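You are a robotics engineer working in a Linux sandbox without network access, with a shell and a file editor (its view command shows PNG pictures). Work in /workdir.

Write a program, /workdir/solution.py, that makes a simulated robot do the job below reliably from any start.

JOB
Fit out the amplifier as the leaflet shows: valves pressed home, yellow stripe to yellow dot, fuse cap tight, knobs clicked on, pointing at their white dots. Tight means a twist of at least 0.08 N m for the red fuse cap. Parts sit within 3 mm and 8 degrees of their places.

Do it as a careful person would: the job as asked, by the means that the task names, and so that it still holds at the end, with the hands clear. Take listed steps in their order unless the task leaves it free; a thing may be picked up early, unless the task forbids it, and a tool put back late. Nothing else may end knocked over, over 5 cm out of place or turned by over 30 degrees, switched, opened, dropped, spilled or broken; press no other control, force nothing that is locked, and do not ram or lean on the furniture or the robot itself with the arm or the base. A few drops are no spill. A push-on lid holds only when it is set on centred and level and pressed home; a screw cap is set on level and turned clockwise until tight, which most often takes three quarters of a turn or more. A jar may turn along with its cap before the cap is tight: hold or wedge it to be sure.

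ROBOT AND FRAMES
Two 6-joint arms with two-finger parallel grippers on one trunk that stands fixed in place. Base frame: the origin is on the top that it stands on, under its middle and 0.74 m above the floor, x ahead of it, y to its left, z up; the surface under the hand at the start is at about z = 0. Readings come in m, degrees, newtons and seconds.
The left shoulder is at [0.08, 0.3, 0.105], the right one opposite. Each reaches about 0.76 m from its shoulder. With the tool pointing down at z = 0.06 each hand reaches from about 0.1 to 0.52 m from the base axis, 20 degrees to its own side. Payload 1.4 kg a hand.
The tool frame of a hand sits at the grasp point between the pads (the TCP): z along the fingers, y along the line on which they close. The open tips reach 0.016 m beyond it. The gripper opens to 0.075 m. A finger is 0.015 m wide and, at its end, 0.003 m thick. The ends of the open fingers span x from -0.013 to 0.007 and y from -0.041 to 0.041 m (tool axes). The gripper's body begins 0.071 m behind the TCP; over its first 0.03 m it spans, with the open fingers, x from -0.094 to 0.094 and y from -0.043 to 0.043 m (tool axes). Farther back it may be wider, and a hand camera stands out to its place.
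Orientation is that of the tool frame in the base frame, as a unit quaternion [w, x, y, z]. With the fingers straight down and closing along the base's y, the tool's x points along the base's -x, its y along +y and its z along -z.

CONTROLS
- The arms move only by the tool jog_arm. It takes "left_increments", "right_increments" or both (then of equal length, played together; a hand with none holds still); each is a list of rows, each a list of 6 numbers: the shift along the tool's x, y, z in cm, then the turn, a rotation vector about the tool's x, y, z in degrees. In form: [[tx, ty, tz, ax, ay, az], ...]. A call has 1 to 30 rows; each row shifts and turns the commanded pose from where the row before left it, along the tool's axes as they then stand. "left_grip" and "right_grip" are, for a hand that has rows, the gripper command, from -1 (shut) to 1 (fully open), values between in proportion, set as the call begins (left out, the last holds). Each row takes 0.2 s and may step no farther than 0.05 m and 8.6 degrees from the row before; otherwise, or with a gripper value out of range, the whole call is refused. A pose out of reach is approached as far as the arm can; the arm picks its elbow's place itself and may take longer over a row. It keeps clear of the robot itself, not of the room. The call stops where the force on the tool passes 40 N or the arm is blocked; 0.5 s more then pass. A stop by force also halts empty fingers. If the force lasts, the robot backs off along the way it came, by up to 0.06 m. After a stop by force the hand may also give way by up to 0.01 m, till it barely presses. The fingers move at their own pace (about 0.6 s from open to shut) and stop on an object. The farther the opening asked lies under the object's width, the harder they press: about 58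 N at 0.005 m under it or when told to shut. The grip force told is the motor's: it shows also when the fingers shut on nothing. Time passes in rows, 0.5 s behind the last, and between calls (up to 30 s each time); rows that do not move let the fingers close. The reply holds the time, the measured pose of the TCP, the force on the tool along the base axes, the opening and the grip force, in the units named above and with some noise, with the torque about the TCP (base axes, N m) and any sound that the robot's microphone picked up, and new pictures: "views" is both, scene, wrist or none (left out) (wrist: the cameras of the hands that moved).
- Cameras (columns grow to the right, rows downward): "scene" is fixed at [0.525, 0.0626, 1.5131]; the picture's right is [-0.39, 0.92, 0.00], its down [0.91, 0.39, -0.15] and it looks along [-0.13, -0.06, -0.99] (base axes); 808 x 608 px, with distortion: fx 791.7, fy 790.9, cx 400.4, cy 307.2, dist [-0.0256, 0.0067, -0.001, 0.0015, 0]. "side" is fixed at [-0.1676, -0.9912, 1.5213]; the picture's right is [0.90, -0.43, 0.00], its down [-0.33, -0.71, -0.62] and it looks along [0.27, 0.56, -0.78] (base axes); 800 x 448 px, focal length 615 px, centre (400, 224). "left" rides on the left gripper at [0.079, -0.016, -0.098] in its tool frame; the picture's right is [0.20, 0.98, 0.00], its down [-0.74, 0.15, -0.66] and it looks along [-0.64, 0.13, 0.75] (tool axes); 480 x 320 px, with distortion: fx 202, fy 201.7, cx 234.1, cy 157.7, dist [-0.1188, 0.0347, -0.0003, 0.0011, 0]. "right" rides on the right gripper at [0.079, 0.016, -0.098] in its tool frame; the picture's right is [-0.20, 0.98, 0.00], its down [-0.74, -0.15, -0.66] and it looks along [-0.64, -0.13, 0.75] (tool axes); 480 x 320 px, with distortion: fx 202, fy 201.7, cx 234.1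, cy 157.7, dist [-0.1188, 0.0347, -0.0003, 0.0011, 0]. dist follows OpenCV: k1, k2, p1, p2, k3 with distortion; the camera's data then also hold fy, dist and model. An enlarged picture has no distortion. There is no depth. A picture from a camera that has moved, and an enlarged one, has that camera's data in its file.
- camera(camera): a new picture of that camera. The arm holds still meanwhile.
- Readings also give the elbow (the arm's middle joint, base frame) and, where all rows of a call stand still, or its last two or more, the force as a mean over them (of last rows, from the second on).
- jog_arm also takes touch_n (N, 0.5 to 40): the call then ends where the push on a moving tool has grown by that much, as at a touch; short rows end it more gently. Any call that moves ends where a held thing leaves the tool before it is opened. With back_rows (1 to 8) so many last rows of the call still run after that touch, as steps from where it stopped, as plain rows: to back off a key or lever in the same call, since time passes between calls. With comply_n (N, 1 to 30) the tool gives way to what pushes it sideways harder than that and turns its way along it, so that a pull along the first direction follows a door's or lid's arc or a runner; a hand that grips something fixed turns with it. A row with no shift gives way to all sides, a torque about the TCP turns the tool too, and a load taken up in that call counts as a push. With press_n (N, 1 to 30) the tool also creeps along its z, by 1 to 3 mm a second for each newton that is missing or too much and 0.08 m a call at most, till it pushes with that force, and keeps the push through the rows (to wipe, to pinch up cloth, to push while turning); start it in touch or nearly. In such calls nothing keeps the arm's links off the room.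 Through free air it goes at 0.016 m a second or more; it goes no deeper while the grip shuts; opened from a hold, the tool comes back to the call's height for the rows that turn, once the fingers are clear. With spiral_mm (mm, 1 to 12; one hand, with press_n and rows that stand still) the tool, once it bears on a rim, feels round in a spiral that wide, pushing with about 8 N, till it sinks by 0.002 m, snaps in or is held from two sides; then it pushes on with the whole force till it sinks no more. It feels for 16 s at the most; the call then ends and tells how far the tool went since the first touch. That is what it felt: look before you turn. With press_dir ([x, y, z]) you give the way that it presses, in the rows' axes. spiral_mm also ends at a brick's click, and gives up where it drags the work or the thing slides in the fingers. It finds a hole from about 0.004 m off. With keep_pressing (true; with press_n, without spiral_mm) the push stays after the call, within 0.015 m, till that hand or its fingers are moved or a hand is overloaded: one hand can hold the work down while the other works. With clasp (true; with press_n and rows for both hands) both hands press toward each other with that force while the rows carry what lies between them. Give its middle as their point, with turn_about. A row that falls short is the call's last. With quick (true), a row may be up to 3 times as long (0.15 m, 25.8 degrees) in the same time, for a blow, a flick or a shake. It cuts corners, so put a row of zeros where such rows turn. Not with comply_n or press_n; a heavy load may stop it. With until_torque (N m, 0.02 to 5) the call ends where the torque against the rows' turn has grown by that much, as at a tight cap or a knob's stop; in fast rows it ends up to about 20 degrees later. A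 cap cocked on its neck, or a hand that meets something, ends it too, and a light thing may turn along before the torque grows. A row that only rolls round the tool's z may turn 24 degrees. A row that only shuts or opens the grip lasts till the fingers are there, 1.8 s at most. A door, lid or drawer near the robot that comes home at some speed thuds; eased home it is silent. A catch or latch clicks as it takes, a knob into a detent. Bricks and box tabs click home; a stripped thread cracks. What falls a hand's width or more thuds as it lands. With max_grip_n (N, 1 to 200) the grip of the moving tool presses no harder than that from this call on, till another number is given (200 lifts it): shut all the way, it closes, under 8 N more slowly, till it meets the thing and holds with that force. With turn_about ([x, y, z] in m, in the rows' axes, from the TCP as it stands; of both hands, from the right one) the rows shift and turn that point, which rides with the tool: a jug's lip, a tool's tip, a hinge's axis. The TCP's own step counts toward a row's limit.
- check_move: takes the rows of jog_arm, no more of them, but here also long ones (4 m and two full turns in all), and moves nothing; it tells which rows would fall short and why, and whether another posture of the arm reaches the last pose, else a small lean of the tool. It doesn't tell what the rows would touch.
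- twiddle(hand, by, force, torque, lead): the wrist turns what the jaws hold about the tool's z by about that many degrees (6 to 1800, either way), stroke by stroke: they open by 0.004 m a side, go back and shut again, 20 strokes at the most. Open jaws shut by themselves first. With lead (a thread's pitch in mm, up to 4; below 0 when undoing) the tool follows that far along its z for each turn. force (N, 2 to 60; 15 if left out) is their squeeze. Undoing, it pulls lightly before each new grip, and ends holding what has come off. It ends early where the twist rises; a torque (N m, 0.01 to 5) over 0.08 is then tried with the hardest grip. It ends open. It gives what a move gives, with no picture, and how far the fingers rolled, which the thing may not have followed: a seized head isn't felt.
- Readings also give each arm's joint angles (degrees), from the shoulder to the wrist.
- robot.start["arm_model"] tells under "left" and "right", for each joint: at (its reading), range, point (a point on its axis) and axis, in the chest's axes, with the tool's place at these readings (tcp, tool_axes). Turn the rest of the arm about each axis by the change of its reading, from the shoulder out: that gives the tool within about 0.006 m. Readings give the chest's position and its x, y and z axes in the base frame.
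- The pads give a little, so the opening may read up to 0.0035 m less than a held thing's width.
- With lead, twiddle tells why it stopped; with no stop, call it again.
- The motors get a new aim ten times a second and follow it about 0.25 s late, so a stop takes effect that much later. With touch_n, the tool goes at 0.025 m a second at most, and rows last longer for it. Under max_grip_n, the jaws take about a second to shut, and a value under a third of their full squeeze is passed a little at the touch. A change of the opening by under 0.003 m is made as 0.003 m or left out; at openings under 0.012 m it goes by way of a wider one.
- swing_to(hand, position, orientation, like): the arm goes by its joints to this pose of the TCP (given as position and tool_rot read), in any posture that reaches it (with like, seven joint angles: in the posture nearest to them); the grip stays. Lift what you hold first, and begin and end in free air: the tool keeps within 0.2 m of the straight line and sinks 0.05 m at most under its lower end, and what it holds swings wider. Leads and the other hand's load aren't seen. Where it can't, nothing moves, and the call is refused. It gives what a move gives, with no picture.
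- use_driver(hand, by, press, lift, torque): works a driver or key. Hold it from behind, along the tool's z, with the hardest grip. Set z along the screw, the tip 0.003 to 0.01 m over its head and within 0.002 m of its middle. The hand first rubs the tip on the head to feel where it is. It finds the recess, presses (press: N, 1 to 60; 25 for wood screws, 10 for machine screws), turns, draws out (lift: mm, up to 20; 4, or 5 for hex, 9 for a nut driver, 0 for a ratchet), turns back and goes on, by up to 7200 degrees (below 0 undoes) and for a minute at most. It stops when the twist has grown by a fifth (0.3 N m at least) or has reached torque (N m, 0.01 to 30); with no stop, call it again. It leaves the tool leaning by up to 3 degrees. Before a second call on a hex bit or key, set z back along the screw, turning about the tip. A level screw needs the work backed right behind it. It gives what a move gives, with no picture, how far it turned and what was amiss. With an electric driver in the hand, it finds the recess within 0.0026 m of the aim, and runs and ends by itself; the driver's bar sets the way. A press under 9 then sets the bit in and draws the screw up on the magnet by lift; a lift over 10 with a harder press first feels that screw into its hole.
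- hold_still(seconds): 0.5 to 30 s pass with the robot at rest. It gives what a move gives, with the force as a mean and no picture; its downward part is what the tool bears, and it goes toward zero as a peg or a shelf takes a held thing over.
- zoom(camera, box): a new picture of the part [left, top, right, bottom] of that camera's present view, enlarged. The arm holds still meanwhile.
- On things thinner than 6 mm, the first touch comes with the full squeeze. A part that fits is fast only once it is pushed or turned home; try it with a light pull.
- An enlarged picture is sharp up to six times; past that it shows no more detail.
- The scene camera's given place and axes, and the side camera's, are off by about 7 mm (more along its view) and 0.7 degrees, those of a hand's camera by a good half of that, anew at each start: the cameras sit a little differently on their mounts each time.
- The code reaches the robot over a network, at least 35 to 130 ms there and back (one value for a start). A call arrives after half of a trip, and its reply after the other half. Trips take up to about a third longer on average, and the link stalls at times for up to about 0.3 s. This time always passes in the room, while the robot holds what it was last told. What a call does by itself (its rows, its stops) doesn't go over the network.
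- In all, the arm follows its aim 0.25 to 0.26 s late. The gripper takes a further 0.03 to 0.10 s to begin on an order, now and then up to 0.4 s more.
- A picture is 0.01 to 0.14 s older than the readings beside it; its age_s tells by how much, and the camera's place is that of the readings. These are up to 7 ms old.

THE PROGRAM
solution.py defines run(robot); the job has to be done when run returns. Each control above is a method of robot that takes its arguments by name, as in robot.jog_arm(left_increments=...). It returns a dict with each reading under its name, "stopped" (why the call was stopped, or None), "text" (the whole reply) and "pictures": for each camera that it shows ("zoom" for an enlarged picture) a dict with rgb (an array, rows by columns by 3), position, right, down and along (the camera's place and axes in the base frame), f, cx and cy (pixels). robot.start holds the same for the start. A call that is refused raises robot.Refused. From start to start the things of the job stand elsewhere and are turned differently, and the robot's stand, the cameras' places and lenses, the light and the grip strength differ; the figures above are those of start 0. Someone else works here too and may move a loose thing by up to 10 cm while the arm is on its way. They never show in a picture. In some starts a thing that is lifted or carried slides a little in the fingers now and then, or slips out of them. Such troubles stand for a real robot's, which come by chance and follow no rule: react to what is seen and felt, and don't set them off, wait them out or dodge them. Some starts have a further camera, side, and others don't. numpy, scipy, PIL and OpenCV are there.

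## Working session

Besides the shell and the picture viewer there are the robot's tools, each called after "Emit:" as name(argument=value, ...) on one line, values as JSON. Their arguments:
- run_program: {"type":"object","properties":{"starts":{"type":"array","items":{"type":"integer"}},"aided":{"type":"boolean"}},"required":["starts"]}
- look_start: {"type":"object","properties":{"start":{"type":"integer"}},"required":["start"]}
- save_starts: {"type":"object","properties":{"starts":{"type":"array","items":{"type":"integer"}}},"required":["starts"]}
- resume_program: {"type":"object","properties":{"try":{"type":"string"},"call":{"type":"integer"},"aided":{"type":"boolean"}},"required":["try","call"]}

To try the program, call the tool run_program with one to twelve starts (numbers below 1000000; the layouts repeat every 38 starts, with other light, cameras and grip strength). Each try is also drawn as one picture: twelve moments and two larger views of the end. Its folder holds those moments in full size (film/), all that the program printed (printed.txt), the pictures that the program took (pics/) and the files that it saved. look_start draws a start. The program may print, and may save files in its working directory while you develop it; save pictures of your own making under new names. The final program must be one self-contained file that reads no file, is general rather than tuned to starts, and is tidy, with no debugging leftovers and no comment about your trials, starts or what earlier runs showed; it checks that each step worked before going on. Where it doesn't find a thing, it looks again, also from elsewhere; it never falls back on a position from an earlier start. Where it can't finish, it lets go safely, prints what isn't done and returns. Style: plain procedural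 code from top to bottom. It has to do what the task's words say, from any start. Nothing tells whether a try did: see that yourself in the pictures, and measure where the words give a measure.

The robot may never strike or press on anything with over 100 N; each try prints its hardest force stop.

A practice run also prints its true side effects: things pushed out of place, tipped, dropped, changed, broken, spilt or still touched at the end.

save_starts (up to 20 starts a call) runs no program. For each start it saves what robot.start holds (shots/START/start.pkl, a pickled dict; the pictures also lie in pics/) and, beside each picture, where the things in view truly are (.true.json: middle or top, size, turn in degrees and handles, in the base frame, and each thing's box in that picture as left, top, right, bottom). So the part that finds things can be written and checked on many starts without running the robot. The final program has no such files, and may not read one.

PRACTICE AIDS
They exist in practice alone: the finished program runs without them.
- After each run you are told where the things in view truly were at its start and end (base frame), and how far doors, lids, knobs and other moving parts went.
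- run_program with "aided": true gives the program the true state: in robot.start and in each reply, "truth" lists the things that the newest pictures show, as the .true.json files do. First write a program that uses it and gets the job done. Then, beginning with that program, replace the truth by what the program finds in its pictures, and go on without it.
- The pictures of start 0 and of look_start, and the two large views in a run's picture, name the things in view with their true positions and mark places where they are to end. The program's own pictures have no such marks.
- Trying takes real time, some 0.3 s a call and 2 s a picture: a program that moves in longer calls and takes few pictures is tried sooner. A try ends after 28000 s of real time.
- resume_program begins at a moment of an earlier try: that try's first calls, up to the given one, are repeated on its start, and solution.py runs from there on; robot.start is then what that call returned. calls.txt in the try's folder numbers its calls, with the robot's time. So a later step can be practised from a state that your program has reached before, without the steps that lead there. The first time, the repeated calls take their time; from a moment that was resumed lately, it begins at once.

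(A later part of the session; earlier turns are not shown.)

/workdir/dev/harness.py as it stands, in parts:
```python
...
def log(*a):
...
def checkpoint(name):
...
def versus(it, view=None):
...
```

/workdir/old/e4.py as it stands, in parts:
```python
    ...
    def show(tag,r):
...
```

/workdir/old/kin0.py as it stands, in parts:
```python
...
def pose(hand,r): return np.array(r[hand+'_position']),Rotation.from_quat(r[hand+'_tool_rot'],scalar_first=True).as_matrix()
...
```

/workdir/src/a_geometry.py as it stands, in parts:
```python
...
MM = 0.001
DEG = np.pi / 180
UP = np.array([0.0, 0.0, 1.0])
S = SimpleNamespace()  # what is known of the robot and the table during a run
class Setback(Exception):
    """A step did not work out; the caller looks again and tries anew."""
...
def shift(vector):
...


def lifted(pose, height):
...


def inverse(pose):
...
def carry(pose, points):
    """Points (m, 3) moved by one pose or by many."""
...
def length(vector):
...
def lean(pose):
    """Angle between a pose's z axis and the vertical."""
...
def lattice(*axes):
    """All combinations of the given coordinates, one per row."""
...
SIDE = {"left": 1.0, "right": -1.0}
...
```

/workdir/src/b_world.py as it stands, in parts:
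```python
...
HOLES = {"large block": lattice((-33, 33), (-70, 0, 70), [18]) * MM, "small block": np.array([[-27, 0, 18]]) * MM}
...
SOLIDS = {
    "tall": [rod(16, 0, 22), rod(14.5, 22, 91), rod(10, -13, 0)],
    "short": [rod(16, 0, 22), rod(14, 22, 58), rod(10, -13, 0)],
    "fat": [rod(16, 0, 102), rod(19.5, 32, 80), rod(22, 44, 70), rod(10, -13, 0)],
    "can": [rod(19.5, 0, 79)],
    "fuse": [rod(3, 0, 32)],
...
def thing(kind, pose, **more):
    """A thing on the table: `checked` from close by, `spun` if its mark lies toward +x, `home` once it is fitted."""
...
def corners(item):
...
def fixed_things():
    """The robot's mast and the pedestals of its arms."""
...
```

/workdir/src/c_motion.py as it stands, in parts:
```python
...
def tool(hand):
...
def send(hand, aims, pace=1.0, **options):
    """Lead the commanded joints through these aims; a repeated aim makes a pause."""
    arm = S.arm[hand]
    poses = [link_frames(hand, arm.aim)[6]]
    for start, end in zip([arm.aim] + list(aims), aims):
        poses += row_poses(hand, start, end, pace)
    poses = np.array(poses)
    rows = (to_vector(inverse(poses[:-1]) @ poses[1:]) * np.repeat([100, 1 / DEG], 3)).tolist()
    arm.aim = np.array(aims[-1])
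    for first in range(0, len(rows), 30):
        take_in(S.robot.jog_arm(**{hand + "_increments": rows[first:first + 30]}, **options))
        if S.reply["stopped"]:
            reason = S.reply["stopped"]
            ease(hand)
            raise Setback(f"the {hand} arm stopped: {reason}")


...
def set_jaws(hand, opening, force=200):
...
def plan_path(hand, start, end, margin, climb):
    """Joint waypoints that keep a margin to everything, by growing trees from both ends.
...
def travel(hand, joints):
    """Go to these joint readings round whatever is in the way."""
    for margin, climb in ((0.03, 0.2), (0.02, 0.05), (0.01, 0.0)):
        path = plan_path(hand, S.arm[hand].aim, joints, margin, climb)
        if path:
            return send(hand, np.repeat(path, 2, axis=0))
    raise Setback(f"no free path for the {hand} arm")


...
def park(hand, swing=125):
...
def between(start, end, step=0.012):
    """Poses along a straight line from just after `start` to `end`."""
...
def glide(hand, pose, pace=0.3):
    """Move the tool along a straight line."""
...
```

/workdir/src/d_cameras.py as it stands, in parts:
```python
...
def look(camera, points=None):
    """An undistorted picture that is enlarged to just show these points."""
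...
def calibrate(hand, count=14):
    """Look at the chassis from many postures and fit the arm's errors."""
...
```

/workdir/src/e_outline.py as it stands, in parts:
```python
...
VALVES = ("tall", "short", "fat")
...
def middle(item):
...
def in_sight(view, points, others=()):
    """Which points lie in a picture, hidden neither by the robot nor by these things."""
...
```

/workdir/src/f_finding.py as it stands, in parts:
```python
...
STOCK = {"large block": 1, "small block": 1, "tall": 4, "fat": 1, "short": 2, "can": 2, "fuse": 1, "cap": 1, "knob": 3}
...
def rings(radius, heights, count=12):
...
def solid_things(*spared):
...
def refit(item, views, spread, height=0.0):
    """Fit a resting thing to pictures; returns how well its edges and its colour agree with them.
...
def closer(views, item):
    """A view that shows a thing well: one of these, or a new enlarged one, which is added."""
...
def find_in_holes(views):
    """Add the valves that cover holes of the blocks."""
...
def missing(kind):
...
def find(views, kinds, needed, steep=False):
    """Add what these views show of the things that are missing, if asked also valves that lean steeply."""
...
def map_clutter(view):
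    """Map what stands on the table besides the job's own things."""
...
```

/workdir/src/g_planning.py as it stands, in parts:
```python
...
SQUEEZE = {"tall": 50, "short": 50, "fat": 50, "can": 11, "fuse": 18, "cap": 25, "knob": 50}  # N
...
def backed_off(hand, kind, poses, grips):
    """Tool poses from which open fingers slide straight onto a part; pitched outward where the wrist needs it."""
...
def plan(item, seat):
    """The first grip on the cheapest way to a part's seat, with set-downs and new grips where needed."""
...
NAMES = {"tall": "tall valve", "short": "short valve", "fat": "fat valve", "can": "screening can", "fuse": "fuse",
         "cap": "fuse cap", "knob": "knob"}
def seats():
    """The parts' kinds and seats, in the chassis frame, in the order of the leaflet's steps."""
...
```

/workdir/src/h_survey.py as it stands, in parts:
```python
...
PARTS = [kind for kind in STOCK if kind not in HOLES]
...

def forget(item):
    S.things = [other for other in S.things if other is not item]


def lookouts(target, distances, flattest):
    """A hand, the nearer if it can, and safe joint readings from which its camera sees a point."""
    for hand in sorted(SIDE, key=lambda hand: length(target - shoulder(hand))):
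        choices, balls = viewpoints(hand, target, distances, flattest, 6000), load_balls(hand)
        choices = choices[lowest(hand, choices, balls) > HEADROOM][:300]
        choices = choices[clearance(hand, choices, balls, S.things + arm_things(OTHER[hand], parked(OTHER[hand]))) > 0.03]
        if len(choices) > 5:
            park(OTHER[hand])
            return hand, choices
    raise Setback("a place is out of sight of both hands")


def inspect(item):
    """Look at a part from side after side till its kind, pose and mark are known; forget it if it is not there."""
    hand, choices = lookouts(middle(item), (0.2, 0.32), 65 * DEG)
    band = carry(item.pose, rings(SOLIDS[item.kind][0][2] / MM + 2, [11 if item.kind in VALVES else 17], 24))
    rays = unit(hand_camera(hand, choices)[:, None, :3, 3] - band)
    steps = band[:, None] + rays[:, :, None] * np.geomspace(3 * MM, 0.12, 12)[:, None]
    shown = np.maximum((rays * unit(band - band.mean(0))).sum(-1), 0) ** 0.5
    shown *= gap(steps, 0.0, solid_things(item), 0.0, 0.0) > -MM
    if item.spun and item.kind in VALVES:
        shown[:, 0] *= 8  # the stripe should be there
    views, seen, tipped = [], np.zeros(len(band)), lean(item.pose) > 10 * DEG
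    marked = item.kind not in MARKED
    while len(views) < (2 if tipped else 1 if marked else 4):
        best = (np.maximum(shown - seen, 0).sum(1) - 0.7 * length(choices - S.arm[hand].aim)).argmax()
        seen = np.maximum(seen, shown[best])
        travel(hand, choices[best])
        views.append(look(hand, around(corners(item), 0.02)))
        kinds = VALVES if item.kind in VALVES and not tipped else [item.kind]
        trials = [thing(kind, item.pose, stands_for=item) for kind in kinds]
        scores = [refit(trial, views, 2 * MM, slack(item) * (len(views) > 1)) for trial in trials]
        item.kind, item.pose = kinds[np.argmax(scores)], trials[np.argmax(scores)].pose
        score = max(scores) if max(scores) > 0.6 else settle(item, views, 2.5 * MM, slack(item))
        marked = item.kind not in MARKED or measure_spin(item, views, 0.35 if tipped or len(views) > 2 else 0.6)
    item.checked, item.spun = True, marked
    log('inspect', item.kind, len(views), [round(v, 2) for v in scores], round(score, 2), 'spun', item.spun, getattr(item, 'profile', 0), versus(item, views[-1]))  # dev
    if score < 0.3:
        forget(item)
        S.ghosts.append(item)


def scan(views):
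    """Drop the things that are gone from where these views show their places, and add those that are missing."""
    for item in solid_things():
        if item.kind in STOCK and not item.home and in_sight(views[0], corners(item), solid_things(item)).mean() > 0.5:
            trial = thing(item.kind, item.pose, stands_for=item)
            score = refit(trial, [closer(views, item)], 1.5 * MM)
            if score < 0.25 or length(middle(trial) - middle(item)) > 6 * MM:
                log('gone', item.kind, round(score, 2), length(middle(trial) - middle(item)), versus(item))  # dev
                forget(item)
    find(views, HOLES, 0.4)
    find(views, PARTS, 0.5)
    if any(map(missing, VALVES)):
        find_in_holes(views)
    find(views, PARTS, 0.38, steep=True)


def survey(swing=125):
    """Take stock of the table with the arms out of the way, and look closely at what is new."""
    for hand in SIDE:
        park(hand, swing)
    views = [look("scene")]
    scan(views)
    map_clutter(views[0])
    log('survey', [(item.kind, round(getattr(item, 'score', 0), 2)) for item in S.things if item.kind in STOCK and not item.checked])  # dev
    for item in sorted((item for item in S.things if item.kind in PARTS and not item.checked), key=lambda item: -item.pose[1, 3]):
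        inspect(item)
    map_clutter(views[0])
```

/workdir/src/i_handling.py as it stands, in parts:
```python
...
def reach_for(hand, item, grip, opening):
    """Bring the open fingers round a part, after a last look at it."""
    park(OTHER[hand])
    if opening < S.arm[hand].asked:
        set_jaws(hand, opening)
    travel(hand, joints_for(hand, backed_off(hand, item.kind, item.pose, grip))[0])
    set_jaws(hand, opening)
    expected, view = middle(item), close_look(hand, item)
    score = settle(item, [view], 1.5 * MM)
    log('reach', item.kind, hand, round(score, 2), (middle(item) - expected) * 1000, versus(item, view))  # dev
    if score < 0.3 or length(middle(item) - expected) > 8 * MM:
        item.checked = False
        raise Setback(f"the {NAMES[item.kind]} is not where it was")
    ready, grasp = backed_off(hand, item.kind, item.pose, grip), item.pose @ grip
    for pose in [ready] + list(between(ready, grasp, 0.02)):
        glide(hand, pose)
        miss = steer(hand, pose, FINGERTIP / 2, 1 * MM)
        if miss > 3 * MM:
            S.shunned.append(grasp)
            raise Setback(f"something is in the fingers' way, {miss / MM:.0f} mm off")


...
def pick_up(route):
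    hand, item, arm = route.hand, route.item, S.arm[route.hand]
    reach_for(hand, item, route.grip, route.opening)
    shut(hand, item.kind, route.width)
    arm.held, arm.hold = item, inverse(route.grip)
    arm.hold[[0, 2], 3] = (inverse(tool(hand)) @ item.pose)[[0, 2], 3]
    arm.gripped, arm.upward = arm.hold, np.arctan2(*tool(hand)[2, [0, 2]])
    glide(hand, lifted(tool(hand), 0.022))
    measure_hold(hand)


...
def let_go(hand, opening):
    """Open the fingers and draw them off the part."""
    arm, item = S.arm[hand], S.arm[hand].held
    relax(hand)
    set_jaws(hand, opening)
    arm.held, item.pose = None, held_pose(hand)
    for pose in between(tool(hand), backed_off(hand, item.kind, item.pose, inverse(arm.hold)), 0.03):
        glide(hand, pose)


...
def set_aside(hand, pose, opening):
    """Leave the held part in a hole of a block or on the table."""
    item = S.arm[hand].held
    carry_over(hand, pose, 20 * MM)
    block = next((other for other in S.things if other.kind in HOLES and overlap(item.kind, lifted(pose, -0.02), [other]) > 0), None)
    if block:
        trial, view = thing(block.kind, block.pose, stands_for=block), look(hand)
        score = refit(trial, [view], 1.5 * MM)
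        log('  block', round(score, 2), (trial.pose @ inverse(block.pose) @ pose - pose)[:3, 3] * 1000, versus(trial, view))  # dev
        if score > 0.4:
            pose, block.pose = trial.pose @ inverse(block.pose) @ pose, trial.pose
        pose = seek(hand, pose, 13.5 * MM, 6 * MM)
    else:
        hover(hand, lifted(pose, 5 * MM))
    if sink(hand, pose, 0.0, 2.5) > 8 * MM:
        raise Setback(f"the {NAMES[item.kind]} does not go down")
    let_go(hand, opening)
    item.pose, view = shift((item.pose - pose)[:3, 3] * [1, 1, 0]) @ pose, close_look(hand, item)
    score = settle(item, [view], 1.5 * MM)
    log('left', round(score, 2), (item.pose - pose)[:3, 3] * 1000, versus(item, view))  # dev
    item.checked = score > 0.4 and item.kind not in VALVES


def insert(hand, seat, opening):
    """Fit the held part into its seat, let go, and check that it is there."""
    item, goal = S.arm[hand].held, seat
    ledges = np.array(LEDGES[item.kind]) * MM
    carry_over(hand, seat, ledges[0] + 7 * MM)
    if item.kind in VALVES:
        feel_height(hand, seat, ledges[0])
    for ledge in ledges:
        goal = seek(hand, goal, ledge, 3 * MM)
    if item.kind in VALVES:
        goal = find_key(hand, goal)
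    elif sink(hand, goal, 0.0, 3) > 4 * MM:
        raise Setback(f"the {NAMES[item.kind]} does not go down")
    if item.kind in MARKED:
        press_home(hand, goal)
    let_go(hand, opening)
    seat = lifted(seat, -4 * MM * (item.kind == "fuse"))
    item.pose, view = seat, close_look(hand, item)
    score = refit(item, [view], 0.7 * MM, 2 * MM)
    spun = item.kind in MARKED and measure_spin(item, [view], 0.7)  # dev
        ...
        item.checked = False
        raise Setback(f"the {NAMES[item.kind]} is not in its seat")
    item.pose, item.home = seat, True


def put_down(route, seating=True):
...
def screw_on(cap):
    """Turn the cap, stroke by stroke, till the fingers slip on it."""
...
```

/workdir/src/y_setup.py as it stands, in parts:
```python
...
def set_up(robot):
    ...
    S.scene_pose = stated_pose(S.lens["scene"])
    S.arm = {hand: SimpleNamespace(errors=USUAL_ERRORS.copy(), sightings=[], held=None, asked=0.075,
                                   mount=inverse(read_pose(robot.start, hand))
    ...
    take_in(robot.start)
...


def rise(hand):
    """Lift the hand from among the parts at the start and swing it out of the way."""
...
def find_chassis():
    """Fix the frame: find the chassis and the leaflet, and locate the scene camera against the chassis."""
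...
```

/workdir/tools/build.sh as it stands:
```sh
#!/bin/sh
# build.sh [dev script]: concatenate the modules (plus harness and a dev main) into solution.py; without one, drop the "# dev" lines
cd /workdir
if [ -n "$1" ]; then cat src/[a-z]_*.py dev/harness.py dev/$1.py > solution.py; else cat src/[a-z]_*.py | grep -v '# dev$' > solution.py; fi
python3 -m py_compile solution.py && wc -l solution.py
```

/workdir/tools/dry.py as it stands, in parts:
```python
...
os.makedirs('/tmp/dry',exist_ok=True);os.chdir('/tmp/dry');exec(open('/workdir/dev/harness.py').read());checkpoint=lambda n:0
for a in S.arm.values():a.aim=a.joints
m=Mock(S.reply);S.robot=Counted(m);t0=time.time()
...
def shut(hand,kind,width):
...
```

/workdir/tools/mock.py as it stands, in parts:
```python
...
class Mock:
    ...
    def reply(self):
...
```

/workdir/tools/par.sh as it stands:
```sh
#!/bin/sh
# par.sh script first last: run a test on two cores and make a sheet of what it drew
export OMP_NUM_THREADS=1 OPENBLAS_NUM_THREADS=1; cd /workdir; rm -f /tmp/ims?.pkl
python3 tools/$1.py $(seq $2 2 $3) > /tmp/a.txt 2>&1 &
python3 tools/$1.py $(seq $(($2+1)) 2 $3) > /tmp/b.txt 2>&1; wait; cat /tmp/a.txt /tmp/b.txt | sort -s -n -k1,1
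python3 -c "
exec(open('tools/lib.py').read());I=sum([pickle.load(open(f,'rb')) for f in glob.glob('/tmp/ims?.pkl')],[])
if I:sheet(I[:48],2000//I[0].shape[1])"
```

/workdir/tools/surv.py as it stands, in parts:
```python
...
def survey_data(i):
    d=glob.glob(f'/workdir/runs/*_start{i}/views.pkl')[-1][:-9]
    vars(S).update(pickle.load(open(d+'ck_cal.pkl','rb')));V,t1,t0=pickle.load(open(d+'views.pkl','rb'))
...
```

```bash
cd /workdir && sed -i "s#    T=\[\]#    T=[];S.ghosts=[];S.shunned=[];S.clicked=False#; s#glob.glob(f'/workdir/runs/\*_start{i}/views.pkl')#glob.glob(f'/workdir/runs/024_start{i}/views.pkl')#" tools/surv.py; tools/par.sh t_find 38 49 | sed 's/|.*//'; tools/build.sh full
```

```text
38 18s  la69 sm56 ta65 ta57 ta56 ta51 fa58 sh60 sh70 ca73 ca73 fu58 ca69 kn57 kn54 kn54 
39 15s  la54 sm71 ta70 ta55 ta55 ta72 fa58 sh63 ca70 ca70 fu61 ca64 kn72 kn72 kn70 MISS-short 
40 18s  la60 sm81 ta67 ta59 ta61 ta58 fa59 sh64 sh46 ca67 ca66 fu62 ca63 kn75 kn72 kn72 
41 17s  la66 sm79 ta60 ta60 ta59 ta54 fa57 sh64 sh64 ca72 ca69 fu66 ca68 kn69 kn68 kn68 
42 16s  la55 sm73 ta64 ta57 ta52!931 ta58 ta51 fa50 sh62 sh59 ca67 ca59 fu59 ca69 kn66 kn65 kn63 
43 15s  la48 sm71 ta62 ta59 ta59 ta60 fa54 sh70 sh52 ca70 ca64 fu63 ca68 kn70 kn69 kn67 
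44 17s  la53 sm77 ta70 ta66 ta59 ta62 fa66 sh65 sh70 ca76 ca70 fu64 ca66 kn64 kn64 kn61 
45 19s  la66 sm69 ta65 ta56 ta55 ta52!264 ta61 fa51 sh63 sh61 ca69 ca66 fu72 ca64 kn72 kn68 kn68 
46 19s  la69 sm56 ta62 ta59 ta56 ta74 fa62 sh73 sh67 ca69 ca66 fu66 ca62 kn71 kn70 kn58 
47 23s  la60 sm52 ta65 ta64 ta60 ta60 fa53 sh56 sh71 ca67 ca67 fu65 ca67 kn66 kn66 kn65 
48 17s  la76 sm52 ta61 ta61 ta60 ta58 fa63 sh60 sh59 ca73 ca69 fu58 ca65 kn69 kn69 kn64 
49 17s  la63 sm72 ta62 ta59 ta56 ta62 fa53 sh63 sh47 ca71 ca71 fu66 ca67 kn76 kn75 kn68 
2038 solution.py
```

```bash
cd /workdir && python3 - <<'EOF'
p='src/h_survey.py';s=open(p).read()
a=s.index('def scan(')
s=s[:a]+'''def scan(views):
    """Add the missing things that these views show."""
    find(views, HOLES, 0.4)
    find(views, PARTS, 0.5)
    if any(map(missing, VALVES)):
        find_in_holes(views)
    find(views, PARTS, 0.38, steep=True)
    log('scan', views[0].camera, ' '.join('%s%d' % (item.kind[:2], 100 * getattr(item, 'score', 0)) for item in S.things if item.kind in PARTS and not item.checked), 'missing', [kind for kind in STOCK if missing(kind)])  # dev


def inspect_new():
    for item in sorted((item for item in S.things if item.kind in PARTS and not item.checked), key=lambda item: -item.pose[1, 3]):
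        inspect(item)


def overview(swing=125):
    """Take stock with the scene camera, the arms out of the way, and look closely at what is new; returns the view."""
    for hand in SIDE:
        park(hand, swing)
    views = [look("scene")]
    for item in solid_things():
        if item.kind in STOCK and not item.home and in_sight(views[0], corners(item), solid_things(item)).mean() > 0.5:
            trial = thing(item.kind, item.pose, stands_for=item)
            score = refit(trial, [closer(views, item)], 1.5 * MM)
            if score < 0.3 or length(middle(trial) - middle(item)) > 6 * MM:
                log('gone', item.kind, round(score, 2), length(middle(trial) - middle(item)) * 1000, versus(item))  # dev
                forget(item)
    scan(views)
    if swing == 125:
        map_clutter(views[0])
    inspect_new()
    return views[0]


def survey(kinds=tuple(STOCK)):
    """Take stock; while things of these kinds are missing, look again from elsewhere."""
    view, ghosts = overview(), len(S.ghosts)
    if any(map(missing, kinds)):
        overview(50)
    spots = lattice(np.arange(0.08, 0.66, 0.18), np.arange(-0.6, 0.65, 0.2), [0.02])
    hidden = [1 - in_sight(view, spot + rings(60, [0]), solid_things() + fixed_things()).mean() for spot in spots]
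    for spot in spots[np.argsort(length(spots - S.chassis.pose[:3, 3]) - hidden)]:
        hand, choices = lookouts(spot, (0.3, 0.4), 45 * DEG) if any(map(missing, kinds)) else (None, None)
        if hand:
            travel(hand, choices[length(choices - S.arm[hand].aim).argmin()])
            scan([look(hand)])
            inspect_new()
    S.ghosts = S.ghosts if not any(map(missing, kinds)) else []
    map_clutter(view)
'''
s=s.replace("view, ghosts = overview(), len(S.ghosts)","view = overview()")
s=s.replace('''    raise Setback("a place is out of sight of both hands")
''','''    return None, None
''')
s=s.replace('''    band = carry(item.pose, rings(SOLIDS''','''    if not hand:
        return refute(item)
    band = carry(item.pose, rings(SOLIDS''')
s=s.replace('''        forget(item)
        S.ghosts.append(item)
''','''        refute(item)
''')
s=s.replace('''def lookouts(''','''def refute(item):
    """Forget a thing that was never there, and do not find it there again."""
    forget(item)
    S.ghosts.append(item)


def lookouts(''')
open(p,'w').write(s)

p='src/c_motion.py';s=open(p).read()
s=s.replace('''    for margin, climb in ((0.03, 0.2), (0.02, 0.05), (0.01, 0.0)):
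        path = plan_path(hand, S.arm[hand].aim, joints, margin, climb)
        if path:
            return send(hand, np.repeat(path, 2, axis=0))
''','''    arm = S.arm[hand]
    for margin, climb in ((0.03, 0.2), (0.02, 0.05), (0.01, 0.0)):
        path = plan_path(hand, arm.aim, joints, margin, climb)
        if path:
            arm.refuge = None
            send(hand, np.repeat(path, 2, axis=0))
            arm.refuge = tool(hand)  # where to draw back to after a setback
            return
''')
open(p,'w').write(s)
p='src/y_setup.py';s=open(p).read()
s=s.replace("held=None, asked=0.075,","held=None, asked=0.075, refuge=None,")
open(p,'w').write(s)
p='src/i_handling.py';s=open(p).read()
s=s.replace('''    glide(hand, lifted(tool(hand), 0.022))
''','''    arm.refuge, arm.route = lifted(tool(hand), 0.022), route
    glide(hand, arm.refuge)
''')
s=s.replace('''    for pose in between(tool(hand), backed_off(hand, item.kind, item.pose, inverse(arm.hold)), 0.03):
        glide(hand, pose)
''','''    arm.refuge = backed_off(hand, item.kind, item.pose, inverse(arm.hold))
    glide(hand, arm.refuge)
''')
s=s.replace('''    arm = S.arm[hand]
    set_jaws(hand, 0.0, SQUEEZE[kind])
    send(hand, [arm.aim] * 2)
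    if not max(width - 6 * MM, 2 * MM) < arm.opening < width + 4 * MM:
        S.shunned.append(tool(hand))
''','''    arm, opening = S.arm[hand], S.arm[hand].asked
    set_jaws(hand, 0.0, SQUEEZE[kind])
    send(hand, [arm.aim] * 2)
    if not max(width - 6 * MM, 2 * MM) < arm.opening < width + 4 * MM:
        log('  shut at', arm.opening * 1000)  # dev
        S.shunned.append(tool(hand))
        set_jaws(hand, opening)
''')
s=s.replace('''    reach_for(hand, item, route.grip, route.opening)
    shut(''','''    item.checked = False
    reach_for(hand, item, route.grip, route.opening)
    shut(''')
s=s.replace('''        item.checked = False
        raise Setback(f"the {NAMES[item.kind]} is not where it was")''','''        raise Setback(f"the {NAMES[item.kind]} is not where it was")''')
s=s.replace('''        item.checked = False
        raise Setback(f"the {NAMES[item.kind]} is not in its seat")
    item.pose, item.home = seat, True''','''        raise Setback(f"the {NAMES[item.kind]} is not in its seat")
    item.pose, item.home, item.checked = seat, True, True''')
s=s.replace('''    item.checked = score > 0.4 and item.kind not in VALVES
''','''    item.checked = False
''')
a=s.index("    item.pose, view = shift((item.pose - pose)");b=s.index("def insert(")
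s=s[:a]+'''    item.pose = shift((item.pose - pose)[:3, 3] * [1, 1, 0]) @ pose


'''+s[b:]
open(p,'w').write(s)
EOF
cat > src/z_run.py <<'EOF'


def draw_back(hand):
    """Get a hand clear after a setback, and put down what it still holds."""
    arm = S.arm[hand]
    if arm.held:
        send(hand, [arm.aim] * 4)
        if arm.opening < max(arm.route.width - 9 * MM, 2 * MM):
            log('LOST', arm.held.kind)  # dev
            forget(arm.held)
            arm.held = None
    if arm.refuge is not None and length((tool(hand) - arm.refuge)[:3, 3]) > 6 * MM:
        refuge, arm.refuge = arm.refuge, None
        glide(hand, refuge)
    if arm.held:
        put_down(arm.route, seating=False)


def next_route(kind, seat):
    """A way to the seat for one of the loose parts of a kind, standing ones first."""
    inspect_new()
    if missing(kind):
        survey([kind])
    for item in sorted((item for item in S.things if item.kind == kind and not item.home), key=lambda item: lean(item.pose)):
        route = plan(item, seat)
        if route:
            log('=== leg', kind, route.hand, 'cost %.1f' % route.cost, 'at', middle(item) * 100, 'lean', round(lean(item.pose) / DEG), 'tilt', round(np.arccos(-route.grip[2, 2]) / DEG), 'h', round(carry(route.grip, 7 * MM * UP)[2] * 1000), 'open', round(route.opening * 1000), 't', round(S.reply['t']))  # dev
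            return route
    log('NO ROUTE', kind)  # dev
    return None


def fit_part(kind, seat):
    """Bring one part of a kind to a seat; False if that does not work out."""
    troubled, item = False, None
    for _ in range(10):
        try:
            checkpoint('leg')  # dev
            if troubled:
                for hand in SIDE:
                    draw_back(hand)
                survey([kind])
                troubled = False
            if not (item and item.home):
                route = next_route(kind, seat)
                if route is None:
                    return False
                item = route.item
                pick_up(route)
                put_down(route)
            if item.home:
                if kind == "cap":
                    screw_on(item)
                return True
        except Setback as trouble:
            log('SETBACK', str(trouble)[:150])  # dev
            troubled = True
    return False


def prepare():
    for hand in SIDE:
        rise(hand)
    find_chassis()
    for hand in SIDE:
        calibrate(hand)
        park(hand)
    checkpoint('cal')  # dev
    survey()


def work():
    for kind, seat in seats():
        seat = S.chassis.pose @ seat
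        if not any(item.home and item.kind == kind and length((item.pose - seat)[:2, 3]) < 5 * MM for item in S.things):
            if not fit_part(kind, seat):
                print("not done:", NAMES[kind])
    for hand in SIDE:
        park(hand)
EOF
sed -i 's/^for a in S.arm.values():a.aim=a.joints/for a in S.arm.values():a.aim=a.joints;a.refuge=None/' tools/dry.py
export OMP_NUM_THREADS=1 OPENBLAS_NUM_THREADS=1; python3 tools/dry.py 38; tail -3 /tmp/dry/log.txt | cut -c1-200; grep -c SETBACK /tmp/dry/log.txt; tools/build.sh full
```

```text
not done: fuse cap
not done: knob
not done: knob
not done: knob
robot time 689 calls 367 cpu 37
[457] NO ROUTE knob
[457] NO ROUTE knob
[458] END t 688.60 cpu 37.31 {'jog_arm': (367, 0), 'zoom': (91, 0)}
0
2096 solution.py
```

```bash
cd /workdir && ls && wc -l src/*.py dev/*.py tools/*
```

```text
__pycache__
data
dev
old
pics
runs
shots
solution.py
src
start0
tools
view
   196 src/a_geometry.py
   166 src/b_world.py
   208 src/c_motion.py
   268 src/d_cameras.py
   203 src/e_outline.py
   302 src/f_finding.py
   171 src/g_planning.py
   113 src/h_survey.py
   289 src/i_handling.py
    43 src/y_setup.py
    79 src/z_run.py
     3 dev/_res.py
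    13 dev/cal.py
    53 dev/cap1.py
    20 dev/close.py
     5 dev/full.py
    53 dev/harness.py
    22 dev/ins1.py
    17 dev/ins2.py
    15 dev/ins3.py
    58 dev/ins4.py
    53 dev/ins5.py
    35 dev/prims.py
    12 dev/surv2.py
    18 dev/track.py
    88 tools/ba1.py
     5 tools/build.sh
    32 tools/cal1.py
    30 tools/cal2.py
    28 tools/cal3.py
    17 tools/crops.py
    23 tools/dims.py
    17 tools/dry.py
    22 tools/k0.py
    37 tools/lay.py
    16 tools/leaf.py
    20 tools/leaf2.py
     3 tools/lg.sh
    18 tools/lib.py
    23 tools/mock.py
     6 tools/ov.py
     8 tools/par.sh
     9 tools/res.sh
    12 tools/summ.py
    13 tools/surv.py
    11 tools/t_cal_paths.py
    18 tools/t_cand.py
    11 tools/t_chassis.py
     7 tools/t_clut.py
     7 tools/t_crop.py
    24 tools/t_dims.py
    10 tools/t_dome.py
    20 tools/t_find.py
    16 tools/t_guess.py
     9 tools/t_park.py
    18 tools/t_plan.py
    22 tools/t_score.py
    18 tools/t_src.py
    14 tools/t_why.py
    13 tools/v1.py
    16 tools/v2.py
    17 tools/v3.py
  3093 total
```

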